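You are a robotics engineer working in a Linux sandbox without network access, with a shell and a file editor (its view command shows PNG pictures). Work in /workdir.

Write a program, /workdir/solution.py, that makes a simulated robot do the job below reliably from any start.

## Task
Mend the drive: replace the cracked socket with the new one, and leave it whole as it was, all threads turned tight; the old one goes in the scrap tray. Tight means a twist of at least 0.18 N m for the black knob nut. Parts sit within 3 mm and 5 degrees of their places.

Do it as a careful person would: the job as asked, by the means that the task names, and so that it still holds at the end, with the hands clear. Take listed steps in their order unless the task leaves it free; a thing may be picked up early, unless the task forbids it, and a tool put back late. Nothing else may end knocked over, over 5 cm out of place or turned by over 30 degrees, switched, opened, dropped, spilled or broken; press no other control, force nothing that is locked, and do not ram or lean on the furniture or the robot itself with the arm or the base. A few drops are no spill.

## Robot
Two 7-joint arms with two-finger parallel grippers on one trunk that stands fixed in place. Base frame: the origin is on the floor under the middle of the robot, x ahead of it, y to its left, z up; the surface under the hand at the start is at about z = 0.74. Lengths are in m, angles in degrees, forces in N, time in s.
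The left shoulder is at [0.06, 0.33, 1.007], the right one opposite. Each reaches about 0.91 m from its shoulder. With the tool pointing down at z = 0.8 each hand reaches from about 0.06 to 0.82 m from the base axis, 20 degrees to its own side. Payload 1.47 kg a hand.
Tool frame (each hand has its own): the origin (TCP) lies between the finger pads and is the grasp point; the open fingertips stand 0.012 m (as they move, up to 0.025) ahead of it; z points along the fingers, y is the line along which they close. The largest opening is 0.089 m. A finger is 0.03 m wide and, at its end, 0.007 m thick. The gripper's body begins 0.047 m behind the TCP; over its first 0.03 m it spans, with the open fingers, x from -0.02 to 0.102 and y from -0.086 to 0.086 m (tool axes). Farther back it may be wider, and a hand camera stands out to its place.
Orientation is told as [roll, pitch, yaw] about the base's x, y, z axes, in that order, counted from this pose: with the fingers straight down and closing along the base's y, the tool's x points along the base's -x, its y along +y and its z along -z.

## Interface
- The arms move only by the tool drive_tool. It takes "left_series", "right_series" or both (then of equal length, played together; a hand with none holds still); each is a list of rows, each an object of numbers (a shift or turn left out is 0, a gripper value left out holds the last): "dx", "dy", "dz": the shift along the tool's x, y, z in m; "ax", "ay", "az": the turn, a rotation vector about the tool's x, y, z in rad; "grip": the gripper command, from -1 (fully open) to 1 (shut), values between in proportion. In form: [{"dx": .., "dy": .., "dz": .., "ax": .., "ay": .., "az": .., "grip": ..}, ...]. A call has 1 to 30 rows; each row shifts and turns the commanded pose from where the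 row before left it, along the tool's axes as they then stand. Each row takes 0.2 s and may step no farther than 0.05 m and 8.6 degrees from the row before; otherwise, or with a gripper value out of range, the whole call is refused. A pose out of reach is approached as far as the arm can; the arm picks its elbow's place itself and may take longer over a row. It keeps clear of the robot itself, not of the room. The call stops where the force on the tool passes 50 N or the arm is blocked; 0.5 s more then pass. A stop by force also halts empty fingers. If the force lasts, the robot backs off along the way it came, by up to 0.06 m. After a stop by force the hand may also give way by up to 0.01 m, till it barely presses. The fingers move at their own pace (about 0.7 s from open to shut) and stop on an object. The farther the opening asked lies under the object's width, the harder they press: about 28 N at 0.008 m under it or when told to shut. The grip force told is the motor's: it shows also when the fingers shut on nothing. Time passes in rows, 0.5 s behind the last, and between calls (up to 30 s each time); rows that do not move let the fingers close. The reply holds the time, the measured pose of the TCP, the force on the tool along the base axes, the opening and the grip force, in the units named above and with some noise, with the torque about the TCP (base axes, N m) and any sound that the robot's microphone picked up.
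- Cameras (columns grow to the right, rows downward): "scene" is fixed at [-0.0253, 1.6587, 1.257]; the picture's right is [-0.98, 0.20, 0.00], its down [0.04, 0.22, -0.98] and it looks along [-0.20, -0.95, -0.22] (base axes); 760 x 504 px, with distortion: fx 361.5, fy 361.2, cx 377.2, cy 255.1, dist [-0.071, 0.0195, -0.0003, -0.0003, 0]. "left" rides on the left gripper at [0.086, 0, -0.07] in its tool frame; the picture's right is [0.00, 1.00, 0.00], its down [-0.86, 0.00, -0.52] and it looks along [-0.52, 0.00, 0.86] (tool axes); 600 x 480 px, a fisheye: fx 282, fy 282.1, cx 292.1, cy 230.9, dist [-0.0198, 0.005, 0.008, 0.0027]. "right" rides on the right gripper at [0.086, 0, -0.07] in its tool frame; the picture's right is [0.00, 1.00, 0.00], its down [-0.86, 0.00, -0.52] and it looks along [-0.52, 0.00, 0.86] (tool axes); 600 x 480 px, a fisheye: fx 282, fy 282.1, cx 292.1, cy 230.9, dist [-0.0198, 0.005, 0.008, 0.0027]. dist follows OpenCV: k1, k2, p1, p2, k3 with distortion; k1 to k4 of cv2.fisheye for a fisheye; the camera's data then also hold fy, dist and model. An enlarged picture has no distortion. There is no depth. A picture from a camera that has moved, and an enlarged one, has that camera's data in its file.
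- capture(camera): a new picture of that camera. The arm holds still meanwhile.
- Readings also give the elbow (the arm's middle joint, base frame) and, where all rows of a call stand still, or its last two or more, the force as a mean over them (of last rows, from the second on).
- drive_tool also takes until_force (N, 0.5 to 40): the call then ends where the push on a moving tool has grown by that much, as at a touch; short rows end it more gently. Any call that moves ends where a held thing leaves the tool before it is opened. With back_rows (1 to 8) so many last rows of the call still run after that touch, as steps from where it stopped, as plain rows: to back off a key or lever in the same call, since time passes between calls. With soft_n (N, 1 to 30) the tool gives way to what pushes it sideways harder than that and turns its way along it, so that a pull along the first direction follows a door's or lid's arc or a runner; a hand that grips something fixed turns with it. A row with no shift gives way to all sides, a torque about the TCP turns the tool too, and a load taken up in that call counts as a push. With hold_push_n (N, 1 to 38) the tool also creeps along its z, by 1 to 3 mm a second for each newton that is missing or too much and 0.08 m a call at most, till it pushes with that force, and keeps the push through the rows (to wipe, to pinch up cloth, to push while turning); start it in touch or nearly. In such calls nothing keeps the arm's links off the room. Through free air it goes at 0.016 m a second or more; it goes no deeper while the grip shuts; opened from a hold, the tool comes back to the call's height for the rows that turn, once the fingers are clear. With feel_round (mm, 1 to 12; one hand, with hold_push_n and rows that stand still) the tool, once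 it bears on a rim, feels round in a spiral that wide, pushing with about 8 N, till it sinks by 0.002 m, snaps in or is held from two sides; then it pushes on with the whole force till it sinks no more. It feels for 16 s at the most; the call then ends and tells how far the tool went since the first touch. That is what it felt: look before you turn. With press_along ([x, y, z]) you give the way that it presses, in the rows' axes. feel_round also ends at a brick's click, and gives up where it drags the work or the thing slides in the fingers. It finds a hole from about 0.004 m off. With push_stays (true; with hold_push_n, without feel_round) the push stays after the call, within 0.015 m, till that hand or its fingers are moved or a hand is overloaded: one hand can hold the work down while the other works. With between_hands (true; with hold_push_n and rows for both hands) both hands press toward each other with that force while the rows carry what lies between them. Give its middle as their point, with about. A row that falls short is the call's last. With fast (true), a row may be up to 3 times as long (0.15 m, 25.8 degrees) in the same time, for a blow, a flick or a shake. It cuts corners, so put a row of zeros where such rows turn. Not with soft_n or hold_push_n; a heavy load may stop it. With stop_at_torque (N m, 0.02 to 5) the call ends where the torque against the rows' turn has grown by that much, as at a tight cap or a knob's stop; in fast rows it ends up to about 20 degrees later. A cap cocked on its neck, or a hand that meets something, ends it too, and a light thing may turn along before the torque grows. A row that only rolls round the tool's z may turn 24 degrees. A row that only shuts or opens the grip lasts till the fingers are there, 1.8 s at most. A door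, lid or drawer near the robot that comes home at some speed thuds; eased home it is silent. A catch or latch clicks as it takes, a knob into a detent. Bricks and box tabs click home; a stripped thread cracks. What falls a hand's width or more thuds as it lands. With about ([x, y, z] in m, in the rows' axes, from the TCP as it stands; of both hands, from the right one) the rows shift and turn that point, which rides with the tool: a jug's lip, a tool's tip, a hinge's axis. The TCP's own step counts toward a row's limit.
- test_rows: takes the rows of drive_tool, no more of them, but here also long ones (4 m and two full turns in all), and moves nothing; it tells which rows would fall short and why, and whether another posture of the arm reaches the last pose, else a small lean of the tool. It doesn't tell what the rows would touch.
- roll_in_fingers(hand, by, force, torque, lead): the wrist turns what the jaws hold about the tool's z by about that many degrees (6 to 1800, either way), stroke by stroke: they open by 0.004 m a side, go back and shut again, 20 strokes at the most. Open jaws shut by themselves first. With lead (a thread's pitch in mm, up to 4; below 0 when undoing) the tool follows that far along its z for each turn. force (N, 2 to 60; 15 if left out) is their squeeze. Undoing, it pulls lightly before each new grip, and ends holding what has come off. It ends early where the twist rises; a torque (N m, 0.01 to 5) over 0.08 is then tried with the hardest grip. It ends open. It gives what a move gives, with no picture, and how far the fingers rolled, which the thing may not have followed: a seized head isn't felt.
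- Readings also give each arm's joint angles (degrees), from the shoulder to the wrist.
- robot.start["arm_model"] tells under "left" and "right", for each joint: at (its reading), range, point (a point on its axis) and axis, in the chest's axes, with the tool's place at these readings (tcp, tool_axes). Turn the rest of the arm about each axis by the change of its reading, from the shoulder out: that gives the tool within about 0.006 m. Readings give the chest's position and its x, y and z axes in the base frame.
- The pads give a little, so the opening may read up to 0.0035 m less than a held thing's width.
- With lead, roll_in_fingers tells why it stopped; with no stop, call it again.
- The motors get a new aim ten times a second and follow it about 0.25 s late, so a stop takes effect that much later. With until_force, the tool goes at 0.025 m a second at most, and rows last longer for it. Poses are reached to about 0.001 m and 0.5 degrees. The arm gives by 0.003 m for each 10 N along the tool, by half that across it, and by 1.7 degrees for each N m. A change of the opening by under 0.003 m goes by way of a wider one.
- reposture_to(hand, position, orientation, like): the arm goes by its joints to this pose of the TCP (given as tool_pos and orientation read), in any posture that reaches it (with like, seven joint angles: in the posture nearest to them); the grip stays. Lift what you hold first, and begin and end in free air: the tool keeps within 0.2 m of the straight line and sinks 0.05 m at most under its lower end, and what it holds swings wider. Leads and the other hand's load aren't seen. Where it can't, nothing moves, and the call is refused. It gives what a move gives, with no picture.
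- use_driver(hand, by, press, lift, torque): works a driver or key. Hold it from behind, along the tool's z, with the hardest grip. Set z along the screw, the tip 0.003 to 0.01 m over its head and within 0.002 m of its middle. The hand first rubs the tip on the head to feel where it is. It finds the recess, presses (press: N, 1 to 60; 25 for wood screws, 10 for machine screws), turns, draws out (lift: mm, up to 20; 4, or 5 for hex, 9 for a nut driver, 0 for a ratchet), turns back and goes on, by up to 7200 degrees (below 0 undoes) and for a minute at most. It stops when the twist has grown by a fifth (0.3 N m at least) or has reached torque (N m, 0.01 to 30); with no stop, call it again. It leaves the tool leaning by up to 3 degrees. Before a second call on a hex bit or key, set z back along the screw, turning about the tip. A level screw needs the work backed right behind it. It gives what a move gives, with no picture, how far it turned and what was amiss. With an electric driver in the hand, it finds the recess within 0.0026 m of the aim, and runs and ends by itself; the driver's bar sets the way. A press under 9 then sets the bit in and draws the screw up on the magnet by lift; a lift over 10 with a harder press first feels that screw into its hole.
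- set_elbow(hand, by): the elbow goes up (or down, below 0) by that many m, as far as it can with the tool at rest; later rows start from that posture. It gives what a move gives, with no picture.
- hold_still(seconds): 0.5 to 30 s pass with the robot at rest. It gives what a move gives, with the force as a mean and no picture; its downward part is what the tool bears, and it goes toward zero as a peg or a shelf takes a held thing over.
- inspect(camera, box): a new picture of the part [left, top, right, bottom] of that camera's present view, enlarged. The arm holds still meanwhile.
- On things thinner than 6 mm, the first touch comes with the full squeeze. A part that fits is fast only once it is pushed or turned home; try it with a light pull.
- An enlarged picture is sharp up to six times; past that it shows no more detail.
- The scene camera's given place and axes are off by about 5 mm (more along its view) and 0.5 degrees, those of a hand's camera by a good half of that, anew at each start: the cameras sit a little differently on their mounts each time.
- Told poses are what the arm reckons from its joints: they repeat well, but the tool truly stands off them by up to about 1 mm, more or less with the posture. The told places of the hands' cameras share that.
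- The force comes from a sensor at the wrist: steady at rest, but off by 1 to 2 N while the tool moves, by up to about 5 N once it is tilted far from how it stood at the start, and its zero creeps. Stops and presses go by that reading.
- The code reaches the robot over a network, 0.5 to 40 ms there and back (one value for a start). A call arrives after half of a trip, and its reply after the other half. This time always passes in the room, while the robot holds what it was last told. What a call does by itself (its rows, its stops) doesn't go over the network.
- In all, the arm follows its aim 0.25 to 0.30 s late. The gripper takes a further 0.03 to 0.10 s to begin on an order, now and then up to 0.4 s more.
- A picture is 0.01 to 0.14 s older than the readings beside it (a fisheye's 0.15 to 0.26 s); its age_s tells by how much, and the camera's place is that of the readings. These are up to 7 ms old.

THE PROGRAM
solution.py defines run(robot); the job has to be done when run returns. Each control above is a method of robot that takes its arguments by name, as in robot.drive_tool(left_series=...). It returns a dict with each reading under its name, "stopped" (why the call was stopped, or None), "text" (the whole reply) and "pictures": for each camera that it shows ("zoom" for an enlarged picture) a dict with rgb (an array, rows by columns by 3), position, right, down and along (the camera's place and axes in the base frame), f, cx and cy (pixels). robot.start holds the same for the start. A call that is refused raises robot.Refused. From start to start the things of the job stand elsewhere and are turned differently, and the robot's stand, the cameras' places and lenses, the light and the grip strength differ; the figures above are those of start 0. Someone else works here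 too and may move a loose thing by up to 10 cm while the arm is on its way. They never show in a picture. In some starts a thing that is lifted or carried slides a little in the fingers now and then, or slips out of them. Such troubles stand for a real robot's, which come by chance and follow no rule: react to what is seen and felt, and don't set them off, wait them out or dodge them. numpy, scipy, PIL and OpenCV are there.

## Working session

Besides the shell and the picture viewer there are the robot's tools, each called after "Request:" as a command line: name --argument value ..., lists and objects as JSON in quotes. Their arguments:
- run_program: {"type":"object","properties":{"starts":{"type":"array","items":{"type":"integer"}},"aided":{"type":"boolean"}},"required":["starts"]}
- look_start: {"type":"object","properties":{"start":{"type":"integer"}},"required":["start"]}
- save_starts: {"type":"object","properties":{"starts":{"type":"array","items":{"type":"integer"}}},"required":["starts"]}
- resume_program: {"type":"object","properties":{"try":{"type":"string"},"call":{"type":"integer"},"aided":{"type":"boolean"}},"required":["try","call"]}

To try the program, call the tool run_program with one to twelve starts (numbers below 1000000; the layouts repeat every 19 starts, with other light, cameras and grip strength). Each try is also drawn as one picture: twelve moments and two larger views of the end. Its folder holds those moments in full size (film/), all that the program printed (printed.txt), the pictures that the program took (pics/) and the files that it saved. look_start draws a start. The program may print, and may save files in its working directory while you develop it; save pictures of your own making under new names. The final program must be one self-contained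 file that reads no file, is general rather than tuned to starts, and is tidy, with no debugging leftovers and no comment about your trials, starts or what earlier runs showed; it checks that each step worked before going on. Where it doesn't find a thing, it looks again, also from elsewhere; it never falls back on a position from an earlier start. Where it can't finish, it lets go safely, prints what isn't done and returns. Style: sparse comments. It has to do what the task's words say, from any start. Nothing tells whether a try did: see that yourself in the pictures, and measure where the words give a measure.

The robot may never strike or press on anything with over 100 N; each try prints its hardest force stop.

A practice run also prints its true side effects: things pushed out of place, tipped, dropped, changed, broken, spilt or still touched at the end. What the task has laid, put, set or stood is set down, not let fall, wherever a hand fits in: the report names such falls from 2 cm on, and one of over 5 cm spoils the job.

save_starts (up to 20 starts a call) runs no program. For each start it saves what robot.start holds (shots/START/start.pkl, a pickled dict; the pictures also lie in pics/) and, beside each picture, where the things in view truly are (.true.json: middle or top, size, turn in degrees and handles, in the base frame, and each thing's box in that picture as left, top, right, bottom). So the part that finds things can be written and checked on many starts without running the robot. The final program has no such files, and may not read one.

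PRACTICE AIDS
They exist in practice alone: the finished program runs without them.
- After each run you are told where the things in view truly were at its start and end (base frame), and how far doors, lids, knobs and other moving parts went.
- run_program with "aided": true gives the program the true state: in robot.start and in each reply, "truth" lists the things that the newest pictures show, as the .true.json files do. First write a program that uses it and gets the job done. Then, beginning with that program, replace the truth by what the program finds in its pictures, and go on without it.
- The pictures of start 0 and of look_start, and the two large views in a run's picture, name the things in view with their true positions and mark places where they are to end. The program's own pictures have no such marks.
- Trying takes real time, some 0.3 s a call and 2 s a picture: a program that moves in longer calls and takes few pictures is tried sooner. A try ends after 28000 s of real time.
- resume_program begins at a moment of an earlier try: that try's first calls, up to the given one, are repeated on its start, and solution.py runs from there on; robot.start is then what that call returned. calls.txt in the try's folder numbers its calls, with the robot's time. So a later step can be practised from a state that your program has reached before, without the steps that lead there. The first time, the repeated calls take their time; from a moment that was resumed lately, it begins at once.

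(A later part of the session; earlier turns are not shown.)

View /tmp/m_left.png

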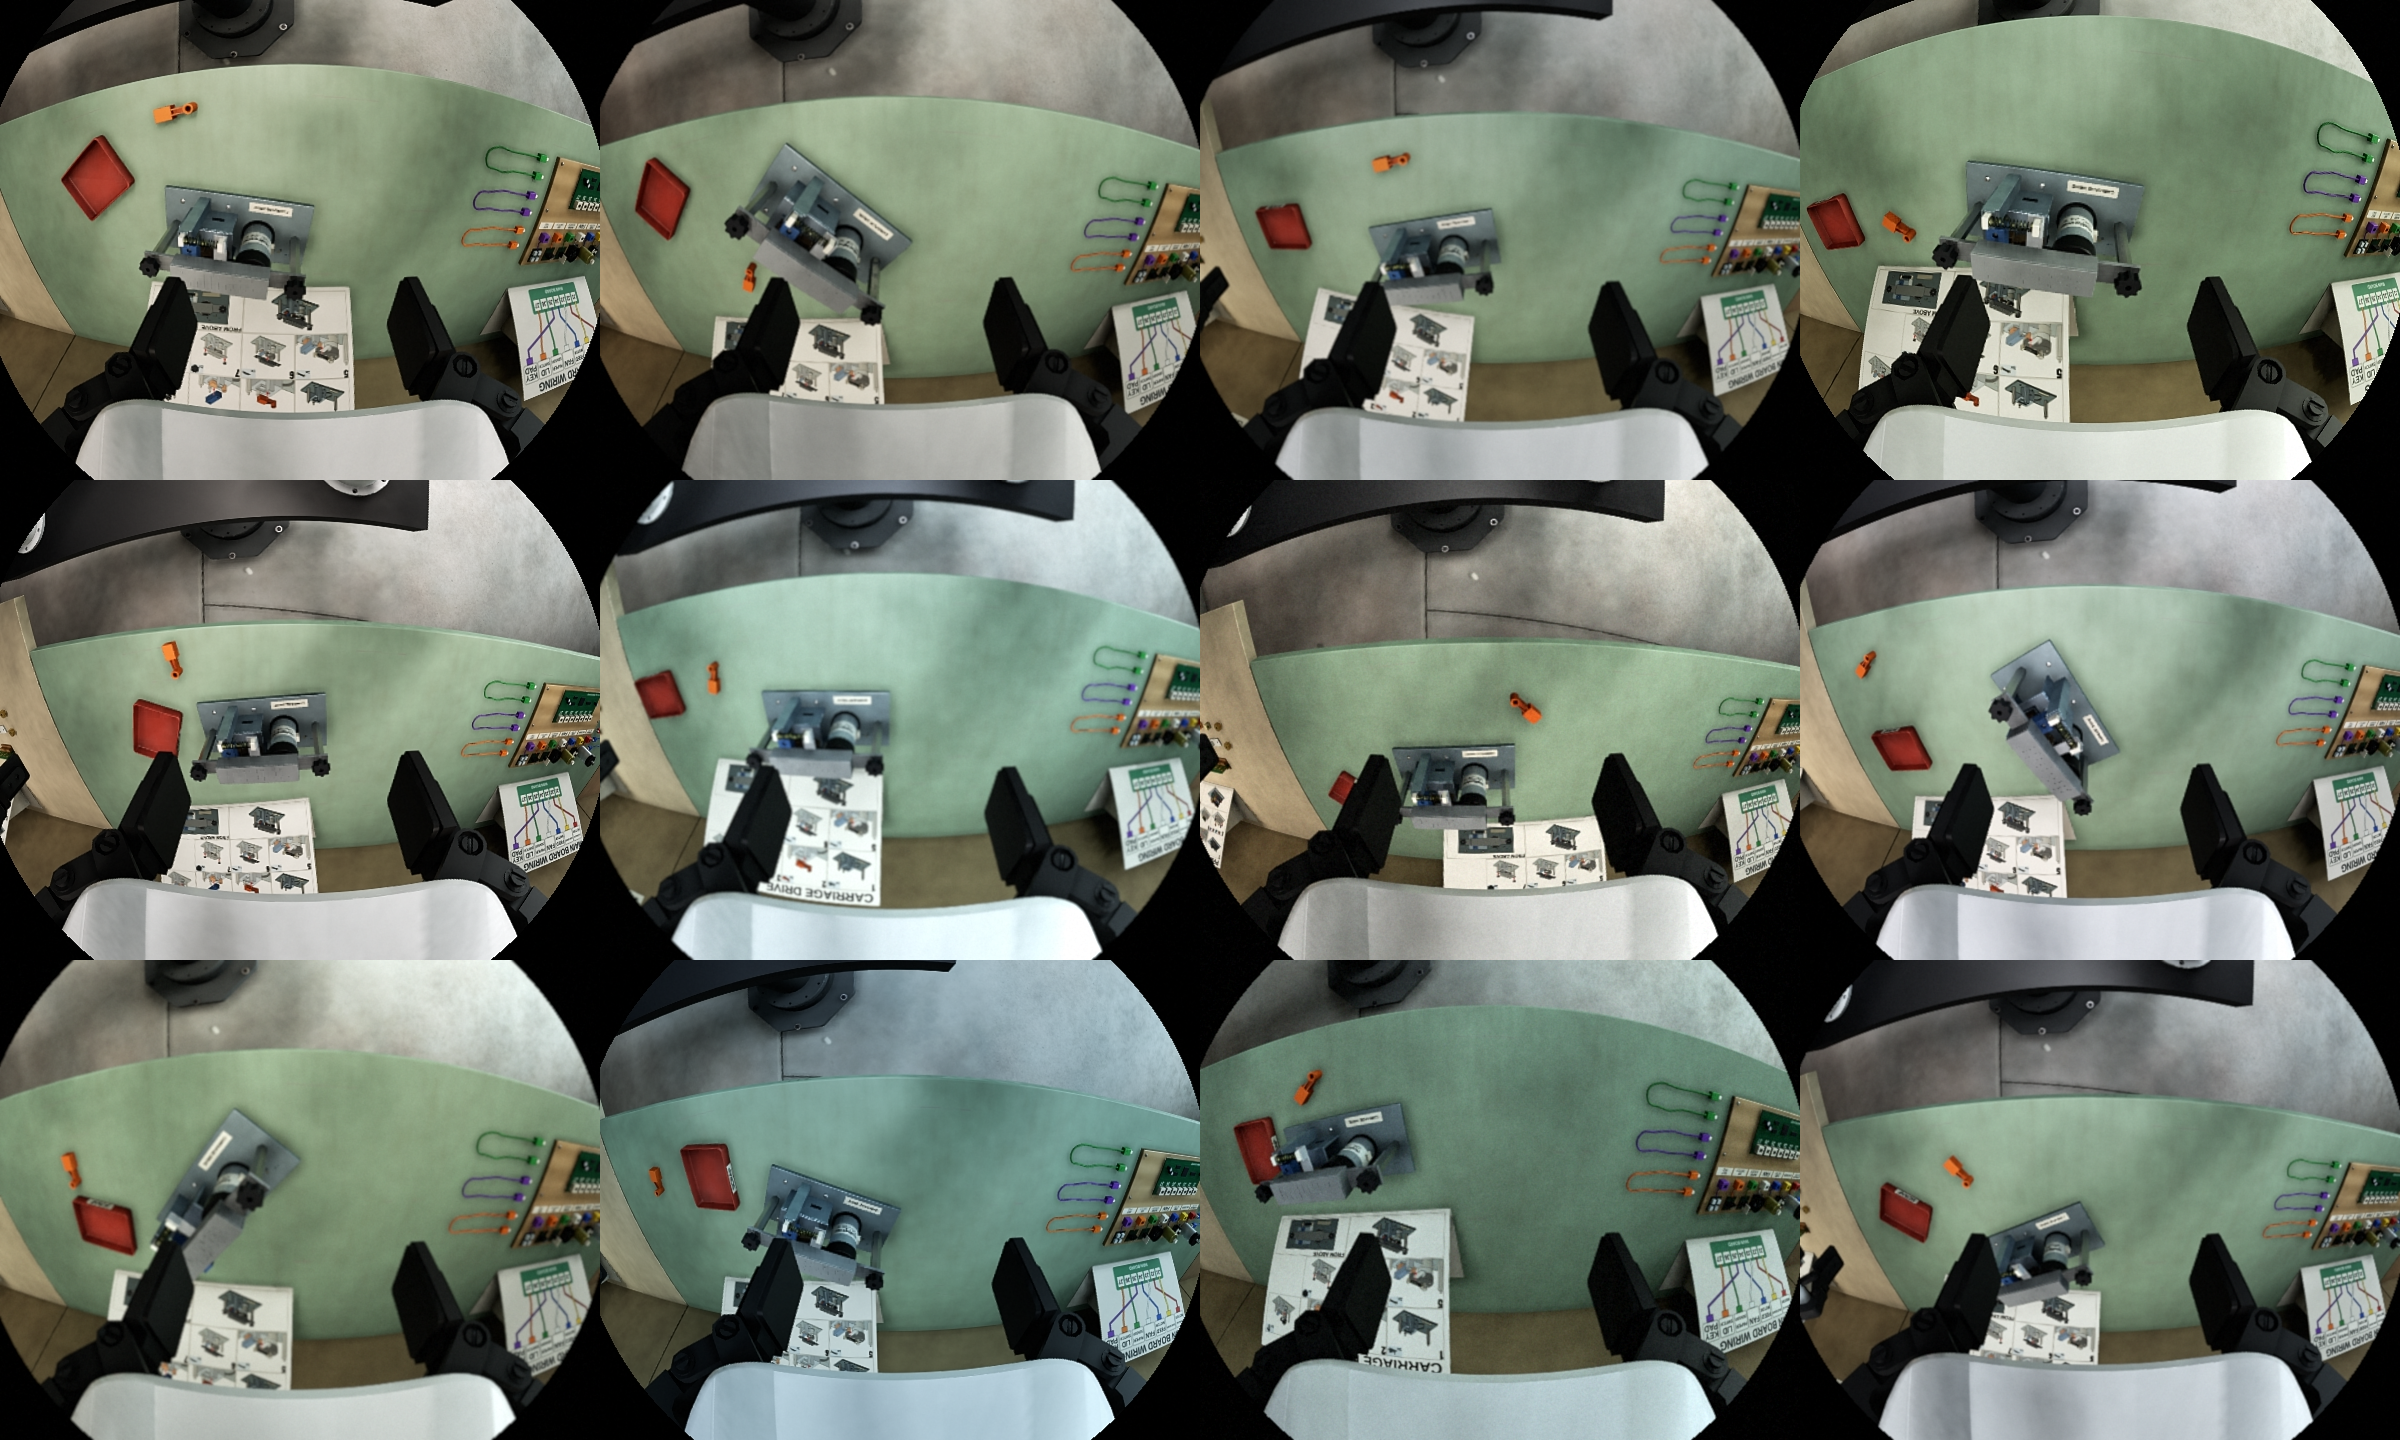

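```bash
mkdir -p /workdir/dev; cd /workdir; cat > dev/lib0.py <<'EOF'
import numpy as np, cv2, pickle
from scipy.spatial.transform import Rotation as Rot
R0=np.diag([-1.,1.,-1.])
def Rz(d): return Rot.from_euler('z',d,degrees=True).as_matrix()
def rpy(o): return Rot.from_euler('xyz',o,degrees=True).as_matrix()@R0
def torpy(R): return Rot.from_matrix(R@R0.T).as_euler('xyz',degrees=True)
def down(yaw,pitch=0): return rpy([0,pitch,yaw])
class Arm:
    def __init__(s,robot,side):
        s.r=robot;s.side=side;s.last=robot.start;s.n=0
    def upd(s,r): s.last=r;return r
    @property
    def p(s): return np.array(s.last[s.side+'_tool_pos'])
    @property
    def R(s): return rpy(s.last[s.side+'_orientation'])
    def g(s,k): return s.last[s.side+'_'+k]
    def rows(s,p,R,step=0.04,astep=8,n=None):
        p0,Ra=s.p,s.R
        rv=Rot.from_matrix(Ra.T@R).as_rotvec()
        n=n or max(1,int(np.ceil(max(np.linalg.norm(p-p0)/step,np.degrees(np.linalg.norm(rv))/astep))))
        out=[]
        for i in range(n):
            Ri=Ra@Rot.from_rotvec(rv*i/n).as_matrix()
            d=Ri.T@(p-p0)/n
            out.append(dict(dx=d[0],dy=d[1],dz=d[2],ax=rv[0]/n,ay=rv[1]/n,az=rv[2]/n))
        return [{k:float(v) for k,v in r.items()} for r in out]
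    def drive(s,rows,**kw):
        for i in range(0,len(rows),30):
            s.upd(s.r.drive_tool(**{s.side+'_series':rows[i:i+30]},**kw))
            if s.last['stopped']: print('STOP',s.last['stopped']);break
        return s.last
    def go(s,p,R=None,step=0.04,astep=8,n=None,**kw):
        R=s.R if R is None else R
        p=np.array(p,float)
        s.drive(s.rows(p,R,step,astep,n),**kw)
        e=s.p-p
        print('go',np.round(p,4),'err mm',np.round(e*1000,1),'deg',round(np.degrees(np.linalg.norm(Rot.from_matrix(s.R.T@R).as_rotvec())),2),'F',s.g('wrist_force'),'q',s.g('joint angles'))
        return s.last
    def grip(s,w):
        g=float(np.clip(1-2*w/0.089,-1,1))
        s.drive([dict(grip=g)])
        print('grip',w,s.g('grip_width'),s.g('grip_force'),'F',s.g('wrist_force'))
    def snap(s,name,box=None):
        r=s.r.capture(camera=s.side) if box is None else s.r.inspect(camera=s.side,box=[int(b) for b in box])
        s.upd(r)
        pickle.dump(r,open(name+'.pkl','wb'))
        return r['pictures'][s.side if box is None else 'zoom']
CAMP=np.array([0.086,0,-0.07]);CAMA=np.array([-0.5185,0,0.8551])
def look_pose(target,dist,yaw,pitch=0):
    R=down(yaw,pitch)
    c=np.array(target)-R@CAMA*dist
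    return c-R@CAMP,R
def truth(r,name):
    return [t for t in r['truth'] if t['name']==name and 'centre' in t]
EOF
cat > dev/e1.py <<'EOF'
def run(robot):
    print(robot.start.keys()); print(robot.start['truth'])
    L=Arm(robot,'left');Rr=Arm(robot,'right')
    Rr.go([0.25,-0.45,1.1])
    print(Rr.last['text']); print(Rr.last.keys(), Rr.last['pictures'].keys())
    L.last=Rr.last
    L.go([0.5,0.1,1.1],down(0,-35))
    L.snap('leaf')
    print(L.last['text']);print(L.last['truth'])
    L.snap('leafz',[100,60,500,380])
    print(L.last['text']); print({k:(v if k!='rgb' else v.shape) for k,v in L.last['pictures']['zoom'].items()})
    for i,b in enumerate([[100,60,300,220],[300,60,500,220],[100,220,300,380],[300,220,500,380]]): L.snap(f'leafz{i}',b)
    c=np.array([0.562,0.09,0.84])
    for i,(yaw,pitch,d) in enumerate([(-10,0,.24),(-10,31,.26),(-10,-25,.24),(-60,0,.24),(40,0,.24),(80,0,.24),(-100,0,.24)]):
        p,R=look_pose(c,d,yaw,pitch)
        L.go(p,R)
        L.snap(f'v{i}')
        L.snap(f'v{i}z',[192,150,392,310])
EOF
cat dev/lib0.py dev/e1.py > solution.py
```

```text
(no output)
```

Request:
run_program --starts '[0]' --aided true

```text
start 0: the program crashed; ended at 5 s after 8 calls; force stops 0; side effects: none; picture: runs/002_start0/film.png
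truly, at the start (base frame, m): drive frame middle [0.564, 0.118, 0.805], turned -100.0 degrees; new socket middle [0.359, 0.041, 0.752], turned -84.0 degrees; keeper block middle [0.562, 0.069, 0.846], turned -100.0 degrees; drive motor middle [0.56, 0.147, 0.816], turned -100.0 degrees; pulley guard middle [0.57, 0.117, 0.872], turned -100.0 degrees; tension spring pack middle [0.518, 0.098, 0.864], turned -100.0 degrees; black knob nut middle [0.587, 0.22, 0.873], turned -100.0 degrees; black knob nut middle [0.553, 0.013, 0.873], turned -100.0 degrees; cracked socket middle [0.565, 0.088, 0.828], turned -100.0 degrees; scrap tray top [0.458, -0.145, 0.744], turned -58.0 degrees; scrap tray middle [0.458, -0.145, 0.752], turned -60.0 degrees
truly, at the end (base frame, m): drive frame middle [0.564, 0.118, 0.805], turned -100.0 degrees; new socket middle [0.359, 0.041, 0.752], turned -84.0 degrees; keeper block middle [0.562, 0.069, 0.846], turned -100.0 degrees; drive motor middle [0.56, 0.147, 0.816], turned -100.0 degrees; pulley guard middle [0.57, 0.117, 0.872], turned -100.0 degrees; tension spring pack middle [0.518, 0.098, 0.864], turned -100.0 degrees; black knob nut middle [0.587, 0.22, 0.873], turned -100.0 degrees; black knob nut middle [0.553, 0.013, 0.873], turned -100.0 degrees; cracked socket middle [0.565, 0.088, 0.828], turned -100.0 degrees; scrap tray top [0.458, -0.145, 0.744], turned -58.0 degrees; drive leaflet middle [0.8, 0.12, 0.873], turned -91.0 degrees; scrap tray middle [0.458, -0.145, 0.752], turned -60.0 degrees
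centre': [0.359, 0.041, 0.752], 'size': [0.067, 0.022, 0.024], 'yaw': -84.0, 'tilt': 0, 'foot_top_z': [0.74, 0.764]}, {'name': 'keeper block', 'centre': [0.562, 0.069, 0.846], 'size': [0.022, 0.068, 0.02], 'yaw': -100.0, 'tilt': 0, 'foot_top_z': [0.836, 0.857]}, {'name': 'drive motor', 'centre': [0.56, 0.147, 0.816], 'size': [0.085, 0.084, 0.128], 'yaw': -100.0, 'tilt': 0, 'foot_top_z': [0.752, 0.88]}, {'name': 'pulley guard', 'centre': [0.57, 0.117, 0.872], 'size': [0.236, 0.037, 0.029], 'yaw': -100.0, 'tilt': 0, 'foot_top_z': [0.857, 0.886]}, {'name': 'tension spring pack', 'centre': [0.518, 0.098, 0.864], 'size': [0.061, 0.014, 0.014], 'yaw': -100.0, 'tilt': 0, 'foot_top_z': [0.857, 0.871]}, {'name': 'black knob nut', 'centre': [0.587, 0.22, 0.873], 'size': [0.03, 0.03, 0.02], 'yaw': -100.0, 'tilt': 0, 'foot_top_z': [0.863, 0.883]}, {'name': 'black knob nut', 'centre': [0.553, 0.013, 0.873], 'size': [0.03, 0.03, 0.02], 'yaw': -100.0, 'tilt': 0, 'foot_top_z': [0.863, 0.883]}, {'name': 'cracked socket', 'centre': [0.565, 0.088, 0.828], 'size': [0.067, 0.022, 0.024], 'yaw': -100.0, 'tilt': 0, 'foot_top_z': [0.816, 0.84]}, {'name': 'scrap tray', 'top': [0.458, -0.145, 0.744], 'size': [0.128, 0.098], 'yaw': -58.0}, {'name': 'drive leaflet', 'centre': [0.8, 0.12, 0.873], 'size': [0.42, 0.193, 0.265], 'yaw': -91.0, 'tilt': 0, 'foot_top_z': [0.74, 1.005]}, {'name': 'scrap tray', 'centre': [0.458, -0.145, 0.752], 'size': [0.14, 0.11, 0.025], 'yaw': -60.0, 'tilt': 0, 'foot_top_z': [0.74, 0.765]}]
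1.02 times; it has an f, cx and cy of its own
{'position': array([0.3891, 0.0994, 1.1078]), 'right': array([2.5e-03, 1.0e+00, 3.0e-04]), 'down': array([ 0.4053, -0.0013,  0.9142]), 'along': array([ 0.9142, -0.0021, -0.4053]), 'f': 288.4, 'cx': 281.7, 'cy': 321.6, 'age_s': 0.161, 'rgb': (600, 600, 3)}
Traceback (most recent call last):
  File "solution.py", line 70, in run
    L.go(p,R)
    ~~~~^^^^^
  File "solution.py", line 35, in go
    s.drive(s.rows(p,R,step,astep,n),**kw)
            ~~~~~~^^^^^^^^^^^^^^^^^^
  File "solution.py", line 18, in rows
    p0,Ra=s.p,s.R
          ^^^
  File "solution.py", line 13, in p
    def p(s): return np.array(s.last[s.side+'_tool_pos'])
                              ~~~~~~^^^^^^^^^^^^^^^^^^^^
KeyError: 'left_tool_pos'
```

```bash
cd /workdir; ls -R runs/002_start0 | head -60; cat runs/002_start0/calls.txt; cut -c1-700 runs/002_start0/printed.txt
```

```text
runs/002_start0:
calls.txt
film
film.png
leaf.pkl
leafz.pkl
leafz0.pkl
leafz1.pkl
leafz2.pkl
leafz3.pkl
pics
printed.txt
solution.py

runs/002_start0/film:
00_0s.png
01_0s.png
02_0s.png
03_0s.png
04_0s.png
05_0s.png
06_5s.png
07_5s.png
08_5s.png
09_5s.png
10_5s.png
11_5s.png

runs/002_start0/pics:
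000_left.json
000_left.png
000_right.json
000_right.png
000_scene.json
000_scene.png
003_left.json
003_left.png
004_zoom.json
004_zoom.png
005_zoom.json
005_zoom.png
006_zoom.json
006_zoom.png
007_zoom.json
007_zoom.png
008_zoom.json
008_zoom.png
1 3.1 s drive_tool
2 4.9 s drive_tool
3 4.9 s capture
4 4.9 s inspect
5 4.9 s inspect
6 4.9 s inspect
7 5.0 s inspect
8 5.0 s inspect
dict_keys(['stopped', 'text', 't', 'left_tool_pos', 'left_orientation', 'left_wrist_force', 'left_moment', 'left_grip_width', 'left_grip_force', 'left_joint angles', 'left_elbow', 'right_tool_pos', 'right_orientation', 'right_wrist_force', 'right_moment', 'right_grip_width', 'right_grip_force', 'right_joint angles', 'right_elbow', 'chest position', 'chest axes', 'truth', 'pictures', 'arm_model'])
[{'name': 'drive frame', 'centre': [0.564, 0.118, 0.805], 'size': [0.254, 0.123, 0.13], 'yaw': -100.0, 'tilt': 0, 'foot_top_z': [0.74, 0.87]}, {'name': 'new socket', 'centre': [0.359, 0.041, 0.752], 'size': [0.067, 0.022, 0.024], 'yaw': -84.0, 'tilt': 0, 'foot_top_z': [0.74, 0.764]}, {'name': 'keeper block', 'centre': [0.562, 0.069, 0.846], 'size': [0.022, 0.068, 0.02], 'yaw': -100.0, 'tilt': 0, 'foot_top_z': [0.836, 0.857]}, {'name': 'drive motor', 'centre': [0.56, 0.147, 0.816], 'size': [0.085, 0.084, 0.128], 'yaw': -100.0, 'tilt': 0, 'foot_top_z': [0.752, 0.88]}, {'name': 'pulley guard', 'centre': [0.57, 0.117, 0.872], 'size': [0.236, 0.037, 0.029], 'yaw': -100.0, 'tilt': 0, 'foot_top_z':
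go [ 0.25 -0.45  1.1 ] err mm [0.  0.2 0.2] deg 0.0 F [0.3, 0.0, -0.4] q [44.6, -70.1, -30.7, 130.0, -31.6, 113.6, -160.6]
t: 3.1
left_tool_pos: [0.409, 0.2171, 1.0882]
left_orientation: [0.0, -0.1, 0.0]
left_wrist_force: [-0.6, 0.0, -0.1]
left_moment: [0.0, -0.09, 0.0]
left_grip_width: 0.0888
left_grip_force: 0.0
left_joint angles: [84.9, -37.5, -47.0, 116.8, -26.5, 90.7, -135.9]
left_elbow: [0.0849, 0.4831, 1.2612]
right_tool_pos: [0.25, -0.4498, 1.1002]
right_orientation: [0.0, 0.0, -0.1]
right_wrist_force: [0.3, 0.0, -0.4]
right_moment: [-0.02, 0.04, 0.0]
right_grip_width: 0.0888
right_grip_force: 0.1
right_joint angles: [44.6, -70.1, -30.7, 130.0, -31.6, 113.6, -160.6]
right_elbow: [-0.1061, -0.5322, 1.1491]
right joints allow a turn about the tool's z of: [360.0, -70.0]
chest position: [-0.0, 0.0, 1.007]
chest axes: [[1.0, 0.0, 0.0], [0.0, 1.0, 0.0], [0.0, 0.0, 1.0]]
dict_keys(['stopped', 'text', 't', 'left_tool_pos', 'left_orientation', 'left_wrist_force', 'left_moment', 'left_grip_width', 'left_grip_force', 'left_joint angles', 'left_elbow', 'right_tool_pos', 'right_orientation', 'right_wrist_force', 'right_moment', 'right_grip_width', 'right_grip_force', 'right_joint angles', 'right_elbow', "right joints allow a turn about the tool's z of", 'chest position', 'chest axes', 'truth', 'pictures']) dict_keys([])
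go [0.5 0.1 1.1] err mm [-0.2 -0.8 -0.1] deg 0.28 F [0.7, 0.1, -1.0] q [85.0, -24.9, -41.9, 123.0, -48.3, 56.7, -117.4]
taken
[{'name': 'drive frame', 'centre': [0.564, 0.118, 0.805], 'size': [0.254, 0.123, 0.13], 'yaw': -100.0, 'tilt': 0, 'foot_top_z': [0.74, 0.87]}, {'name': 'new socket', 'centre': [0.359, 0.041, 0.752], 'size': [0.067, 0.022, 0.024], 'yaw': -84.0, 'tilt': 0, 'foot_top_z': [0.74, 0.764]}, {'name': 'keeper block', 'centre': [0.562, 0.069, 0.846], 'size': [0.022, 0.068, 0.02], 'yaw': -100.0, 'tilt': 0, 'foot_top_z': [0.836, 0.857]}, {'name': 'drive motor', 'centre': [0.56, 0.147, 0.816], 'size': [0.085, 0.084, 0.128], 'yaw': -100.0, 'tilt': 0, 'foot_top_z': [0.752, 0.88]}, {'name': 'pulley guard', 'centre': [0.57, 0.117, 0.872], 'size': [0.236, 0.037, 0.029], 'yaw': -100.0, 'tilt': 0, 'foot_top_z':
1.02 times; it has an f, cx and cy of its own
{'position': array([0.3891, 0.0994, 1.1078]), 'right': array([2.5e-03, 1.0e+00, 3.0e-04]), 'down': array([ 0.4053, -0.0013,  0.9142]), 'along': array([ 0.9142, -0.0021, -0.4053]), 'f': 288.4, 'cx': 281.7, 'cy': 321.6, 'age_s': 0.161, 'rgb': (600, 600, 3)}
Traceback (most recent call last):
  File "solution.py", line 70, in run
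    L.go(p,R)
    ~~~~^^^^^
  File "solution.py", line 35, in go
    s.drive(s.rows(p,R,step,astep,n),**kw)
            ~~~~~~^^^^^^^^^^^^^^^^^^
  File "solution.py", line 18, in rows
    p0,Ra=s.p,s.R
          ^^^
  File "solution.py", line 13, in p
    def p(s): return np.array(s.last[s.side+'_tool_pos'])
                              ~~~~~~^^^^^^^^^^^^^^^^^^^^
KeyError: 'left_tool_pos'
```

```bash
cd /workdir; python3 - <<'EOF'
from PIL import Image
ims=[Image.open(f'runs/002_start0/pics/{n}.png') for n in ['003_left','004_zoom','005_zoom','006_zoom','007_zoom','008_zoom']]
W=Image.new('RGB',(1800,1200))
for i,m in enumerate(ims): W.paste(m.rotate(180),(600*(i%3),600*(i//3))); print(m.size)
W.save('/tmp/m.png')
EOF
```

```text
(600, 480)
(600, 600)
(600, 600)
(600, 600)
(600, 600)
(600, 600)
```

View /tmp/m.png

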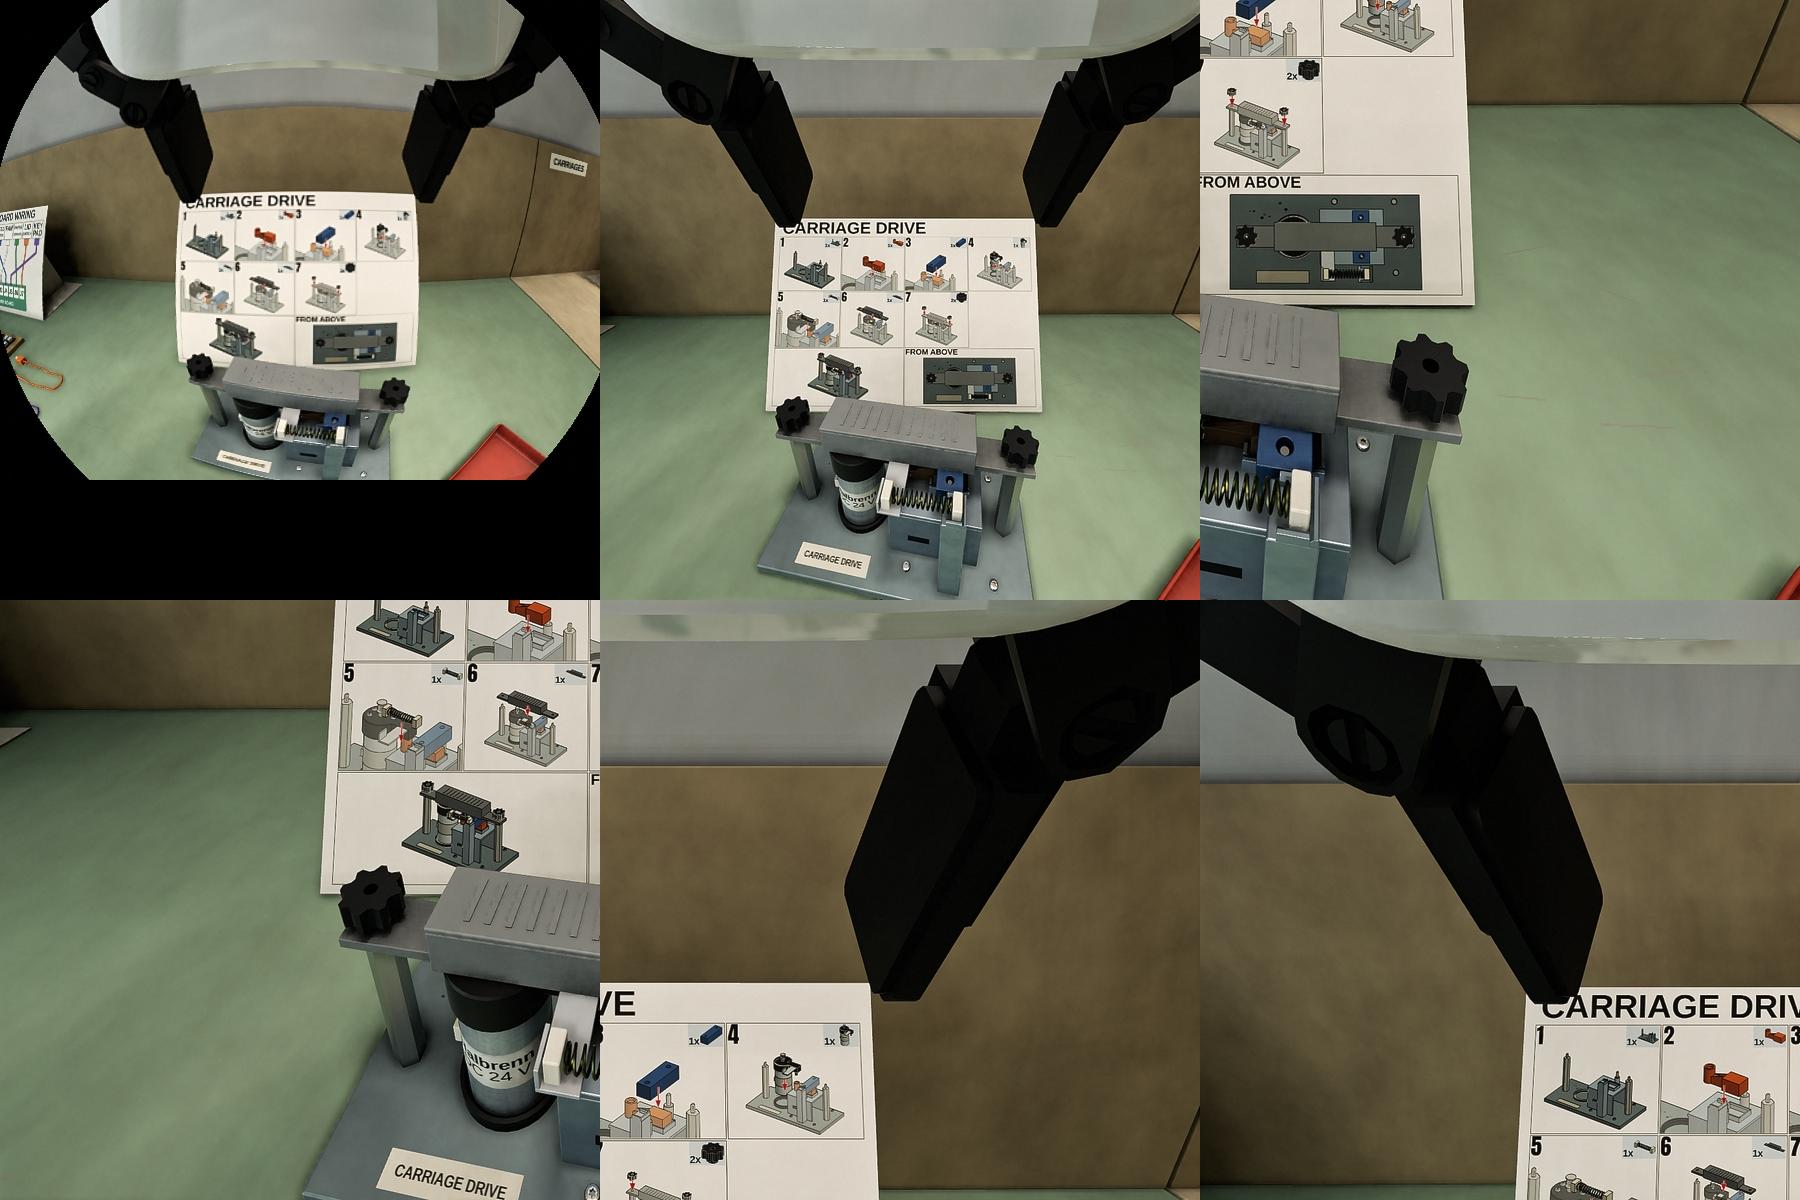

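```bash
cd /workdir; sed -i 's/    def upd(s,r): s.last=r;return r/    def upd(s,r): s.last={**s.last,**r};return r/' dev/lib0.py
cat > dev/e1.py <<'EOF'
def run(robot):
    L=Arm(robot,'left');Rr=Arm(robot,'right')
    Rr.go([0.25,-0.45,1.1])
    L.last=Rr.last
    L.go([0.5,0.1,1.1],down(0,-35))
    for i,(x,y) in enumerate([(205,233),(258,232),(326,232),(385,233),(207,286),(262,286),(326,286),(236,338),(355,340)]):
        X,Y=600-x,480-y; h=34 if i<7 else 50
        L.snap(f'leafz{i}',[X-h,Y-h,X+h,Y+h])
    c=np.array([0.562,0.09,0.84])
    for i,(yaw,pitch,d) in enumerate([(-10,0,.24),(-10,31,.26),(-10,-25,.24),(-60,0,.24),(-100,0,.24),(-150,0,.24),(40,0,.24),(80,0,.24)]):
        p,R=look_pose(c,d,yaw,pitch)
        if i==6: L.go(*look_pose(c,d,-60,0))
        L.go(p,R)
        L.snap(f'v{i}')
        L.snap(f'v{i}z',[212,150,372,310])
EOF
cat dev/lib0.py dev/e1.py > solution.py
cat > dev/mont.py <<'EOF'
import sys,glob
from PIL import Image, ImageDraw
# usage: mont.py cols rot files...
cols=int(sys.argv[1]);rot=int(sys.argv[2]);fs=sys.argv[3:]
ims=[Image.open(f).convert('RGB') for f in fs]
w=max(m.size[0] for m in ims);h=max(m.size[1] for m in ims)
W=Image.new('RGB',(w*cols,h*((len(ims)+cols-1)//cols)))
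for i,m in enumerate(ims):
    m=m.rotate(rot); ImageDraw.Draw(m).text((3,3),fs[i][-28:],fill=(255,255,0)); W.paste(m,(w*(i%cols),h*(i//cols)))
W.save('/tmp/m.png')
EOF
```

```text
(no output)
```

Request:
run_program --starts '[0]' --aided true

```text
start 0: the program ran to its end; ended at 20 s after 36 calls; force stops 0; side effects: none; picture: runs/003_start0/film.png
truly, at the start (base frame, m): drive frame middle [0.564, 0.118, 0.805], turned -100.0 degrees; new socket middle [0.359, 0.041, 0.752], turned -84.0 degrees; keeper block middle [0.562, 0.069, 0.846], turned -100.0 degrees; drive motor middle [0.56, 0.147, 0.816], turned -100.0 degrees; pulley guard middle [0.57, 0.117, 0.872], turned -100.0 degrees; tension spring pack middle [0.518, 0.098, 0.864], turned -100.0 degrees; black knob nut middle [0.587, 0.22, 0.873], turned -100.0 degrees; black knob nut middle [0.553, 0.013, 0.873], turned -100.0 degrees; cracked socket middle [0.565, 0.088, 0.828], turned -100.0 degrees; scrap tray top [0.458, -0.145, 0.744], turned -58.0 degrees; scrap tray middle [0.458, -0.145, 0.752], turned -60.0 degrees
truly, at the end (base frame, m): drive frame middle [0.564, 0.118, 0.805], turned -100.0 degrees; new socket middle [0.359, 0.041, 0.752], turned -84.0 degrees; keeper block middle [0.562, 0.069, 0.846], turned -100.0 degrees; drive motor middle [0.56, 0.147, 0.816], turned -100.0 degrees; pulley guard middle [0.57, 0.117, 0.872], turned -100.0 degrees; tension spring pack middle [0.518, 0.098, 0.864], turned -100.0 degrees; black knob nut middle [0.587, 0.22, 0.873], turned -100.0 degrees; black knob nut middle [0.553, 0.013, 0.873], turned -100.0 degrees; cracked socket middle [0.565, 0.088, 0.828], turned -100.0 degrees; scrap tray top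 [0.458, -0.145, 0.744], turned -58.0 degrees; drive leaflet middle [0.8, 0.12, 0.873], turned -91.0 degrees; scrap tray middle [0.458, -0.145, 0.752], turned -60.0 degrees
go [ 0.25 -0.45  1.1 ] err mm [0.7 0.9 0.2] deg 0.0 F [0.3, 0.1, -0.5] q [44.7, -70.0, -30.7, 130.0, -31.5, 113.5, -160.5]
go [0.5 0.1 1.1] err mm [0.1 0.9 0.1] deg 0.27 F [1.3, 0.8, -0.6] q [84.9, -25.0, -41.8, 123.0, -48.5, 56.9, -117.0]
go [0.5241 0.0967 0.9752] err mm [ 0.2 -1.8  0.5] deg 0.36 F [-0.3, -0.6, 0.1] q [81.4, 17.7, -61.3, 103.6, 16.4, 68.5, -175.2]
go [0.5981 0.0836 0.9957] err mm [-17.    3.2  -6.2] deg 6.91 F [-1.2, 0.0, 0.3] q [26.3, 55.8, -15.0, 28.2, 17.3, 120.4, -169.3]
go [0.4714 0.106  0.9463] err mm [-0.6  0.6  1. ] deg 0.14 F [0.5, -0.1, -0.6] q [35.8, -12.3, -5.4, 141.8, -20.6, 28.4, -143.3]
go [0.5428 0.1233 0.9752] err mm [ 0.1 -0.8 -0. ] deg 0.51 F [-0.5, -0.5, 0.2] q [142.0, -70.9, -73.4, 97.5, -68.4, 102.6, -175.7]
go [0.5687 0.1279 0.9752] err mm [-24.4  -4.   -1.2] deg 36.3 F [-0.6, -0.3, -0.2] q [155.6, -96.0, -51.3, 95.7, -92.9, 129.3, -175.4]
go [0.5953 0.1092 0.9752] err mm [-50.9  14.7  -0.7] deg 86.3 F [-0.6, 0.0, -0.3] q [155.7, -95.9, -51.3, 95.6, -92.9, 129.4, -175.4]
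go [0.5428 0.1233 0.9752] err mm [0.9 0.6 0.3] deg 0.14 F [0.1, 0.1, 0.0] q [154.7, -95.2, -52.2, 96.2, -91.8, 128.0, -171.4]
go [0.5326 0.0653 0.9752] err mm [-0.9 -1.  -0.3] deg 0.35 F [-0.9, -0.1, 0.2] q [160.5, -91.0, -56.3, 92.5, -89.5, 123.4, -67.0]
go [0.5553 0.0521 0.9752] err mm [ 0.3 -0.2  0.5] deg 0.24 F [-0.2, 0.0, 0.0] q [164.0, -88.2, -58.3, 84.8, -90.9, 122.0, -30.9]
```

```bash
cd /workdir; python3 dev/mont.py 3 180 $(ls runs/003_start0/pics/*zoom.png | head -9); cp /tmp/m.png /tmp/m1.png;  python3 dev/mont.py 3 180 $(ls runs/003_start0/pics/*zoom.png | tail -8)
```

```text
(no output)
```

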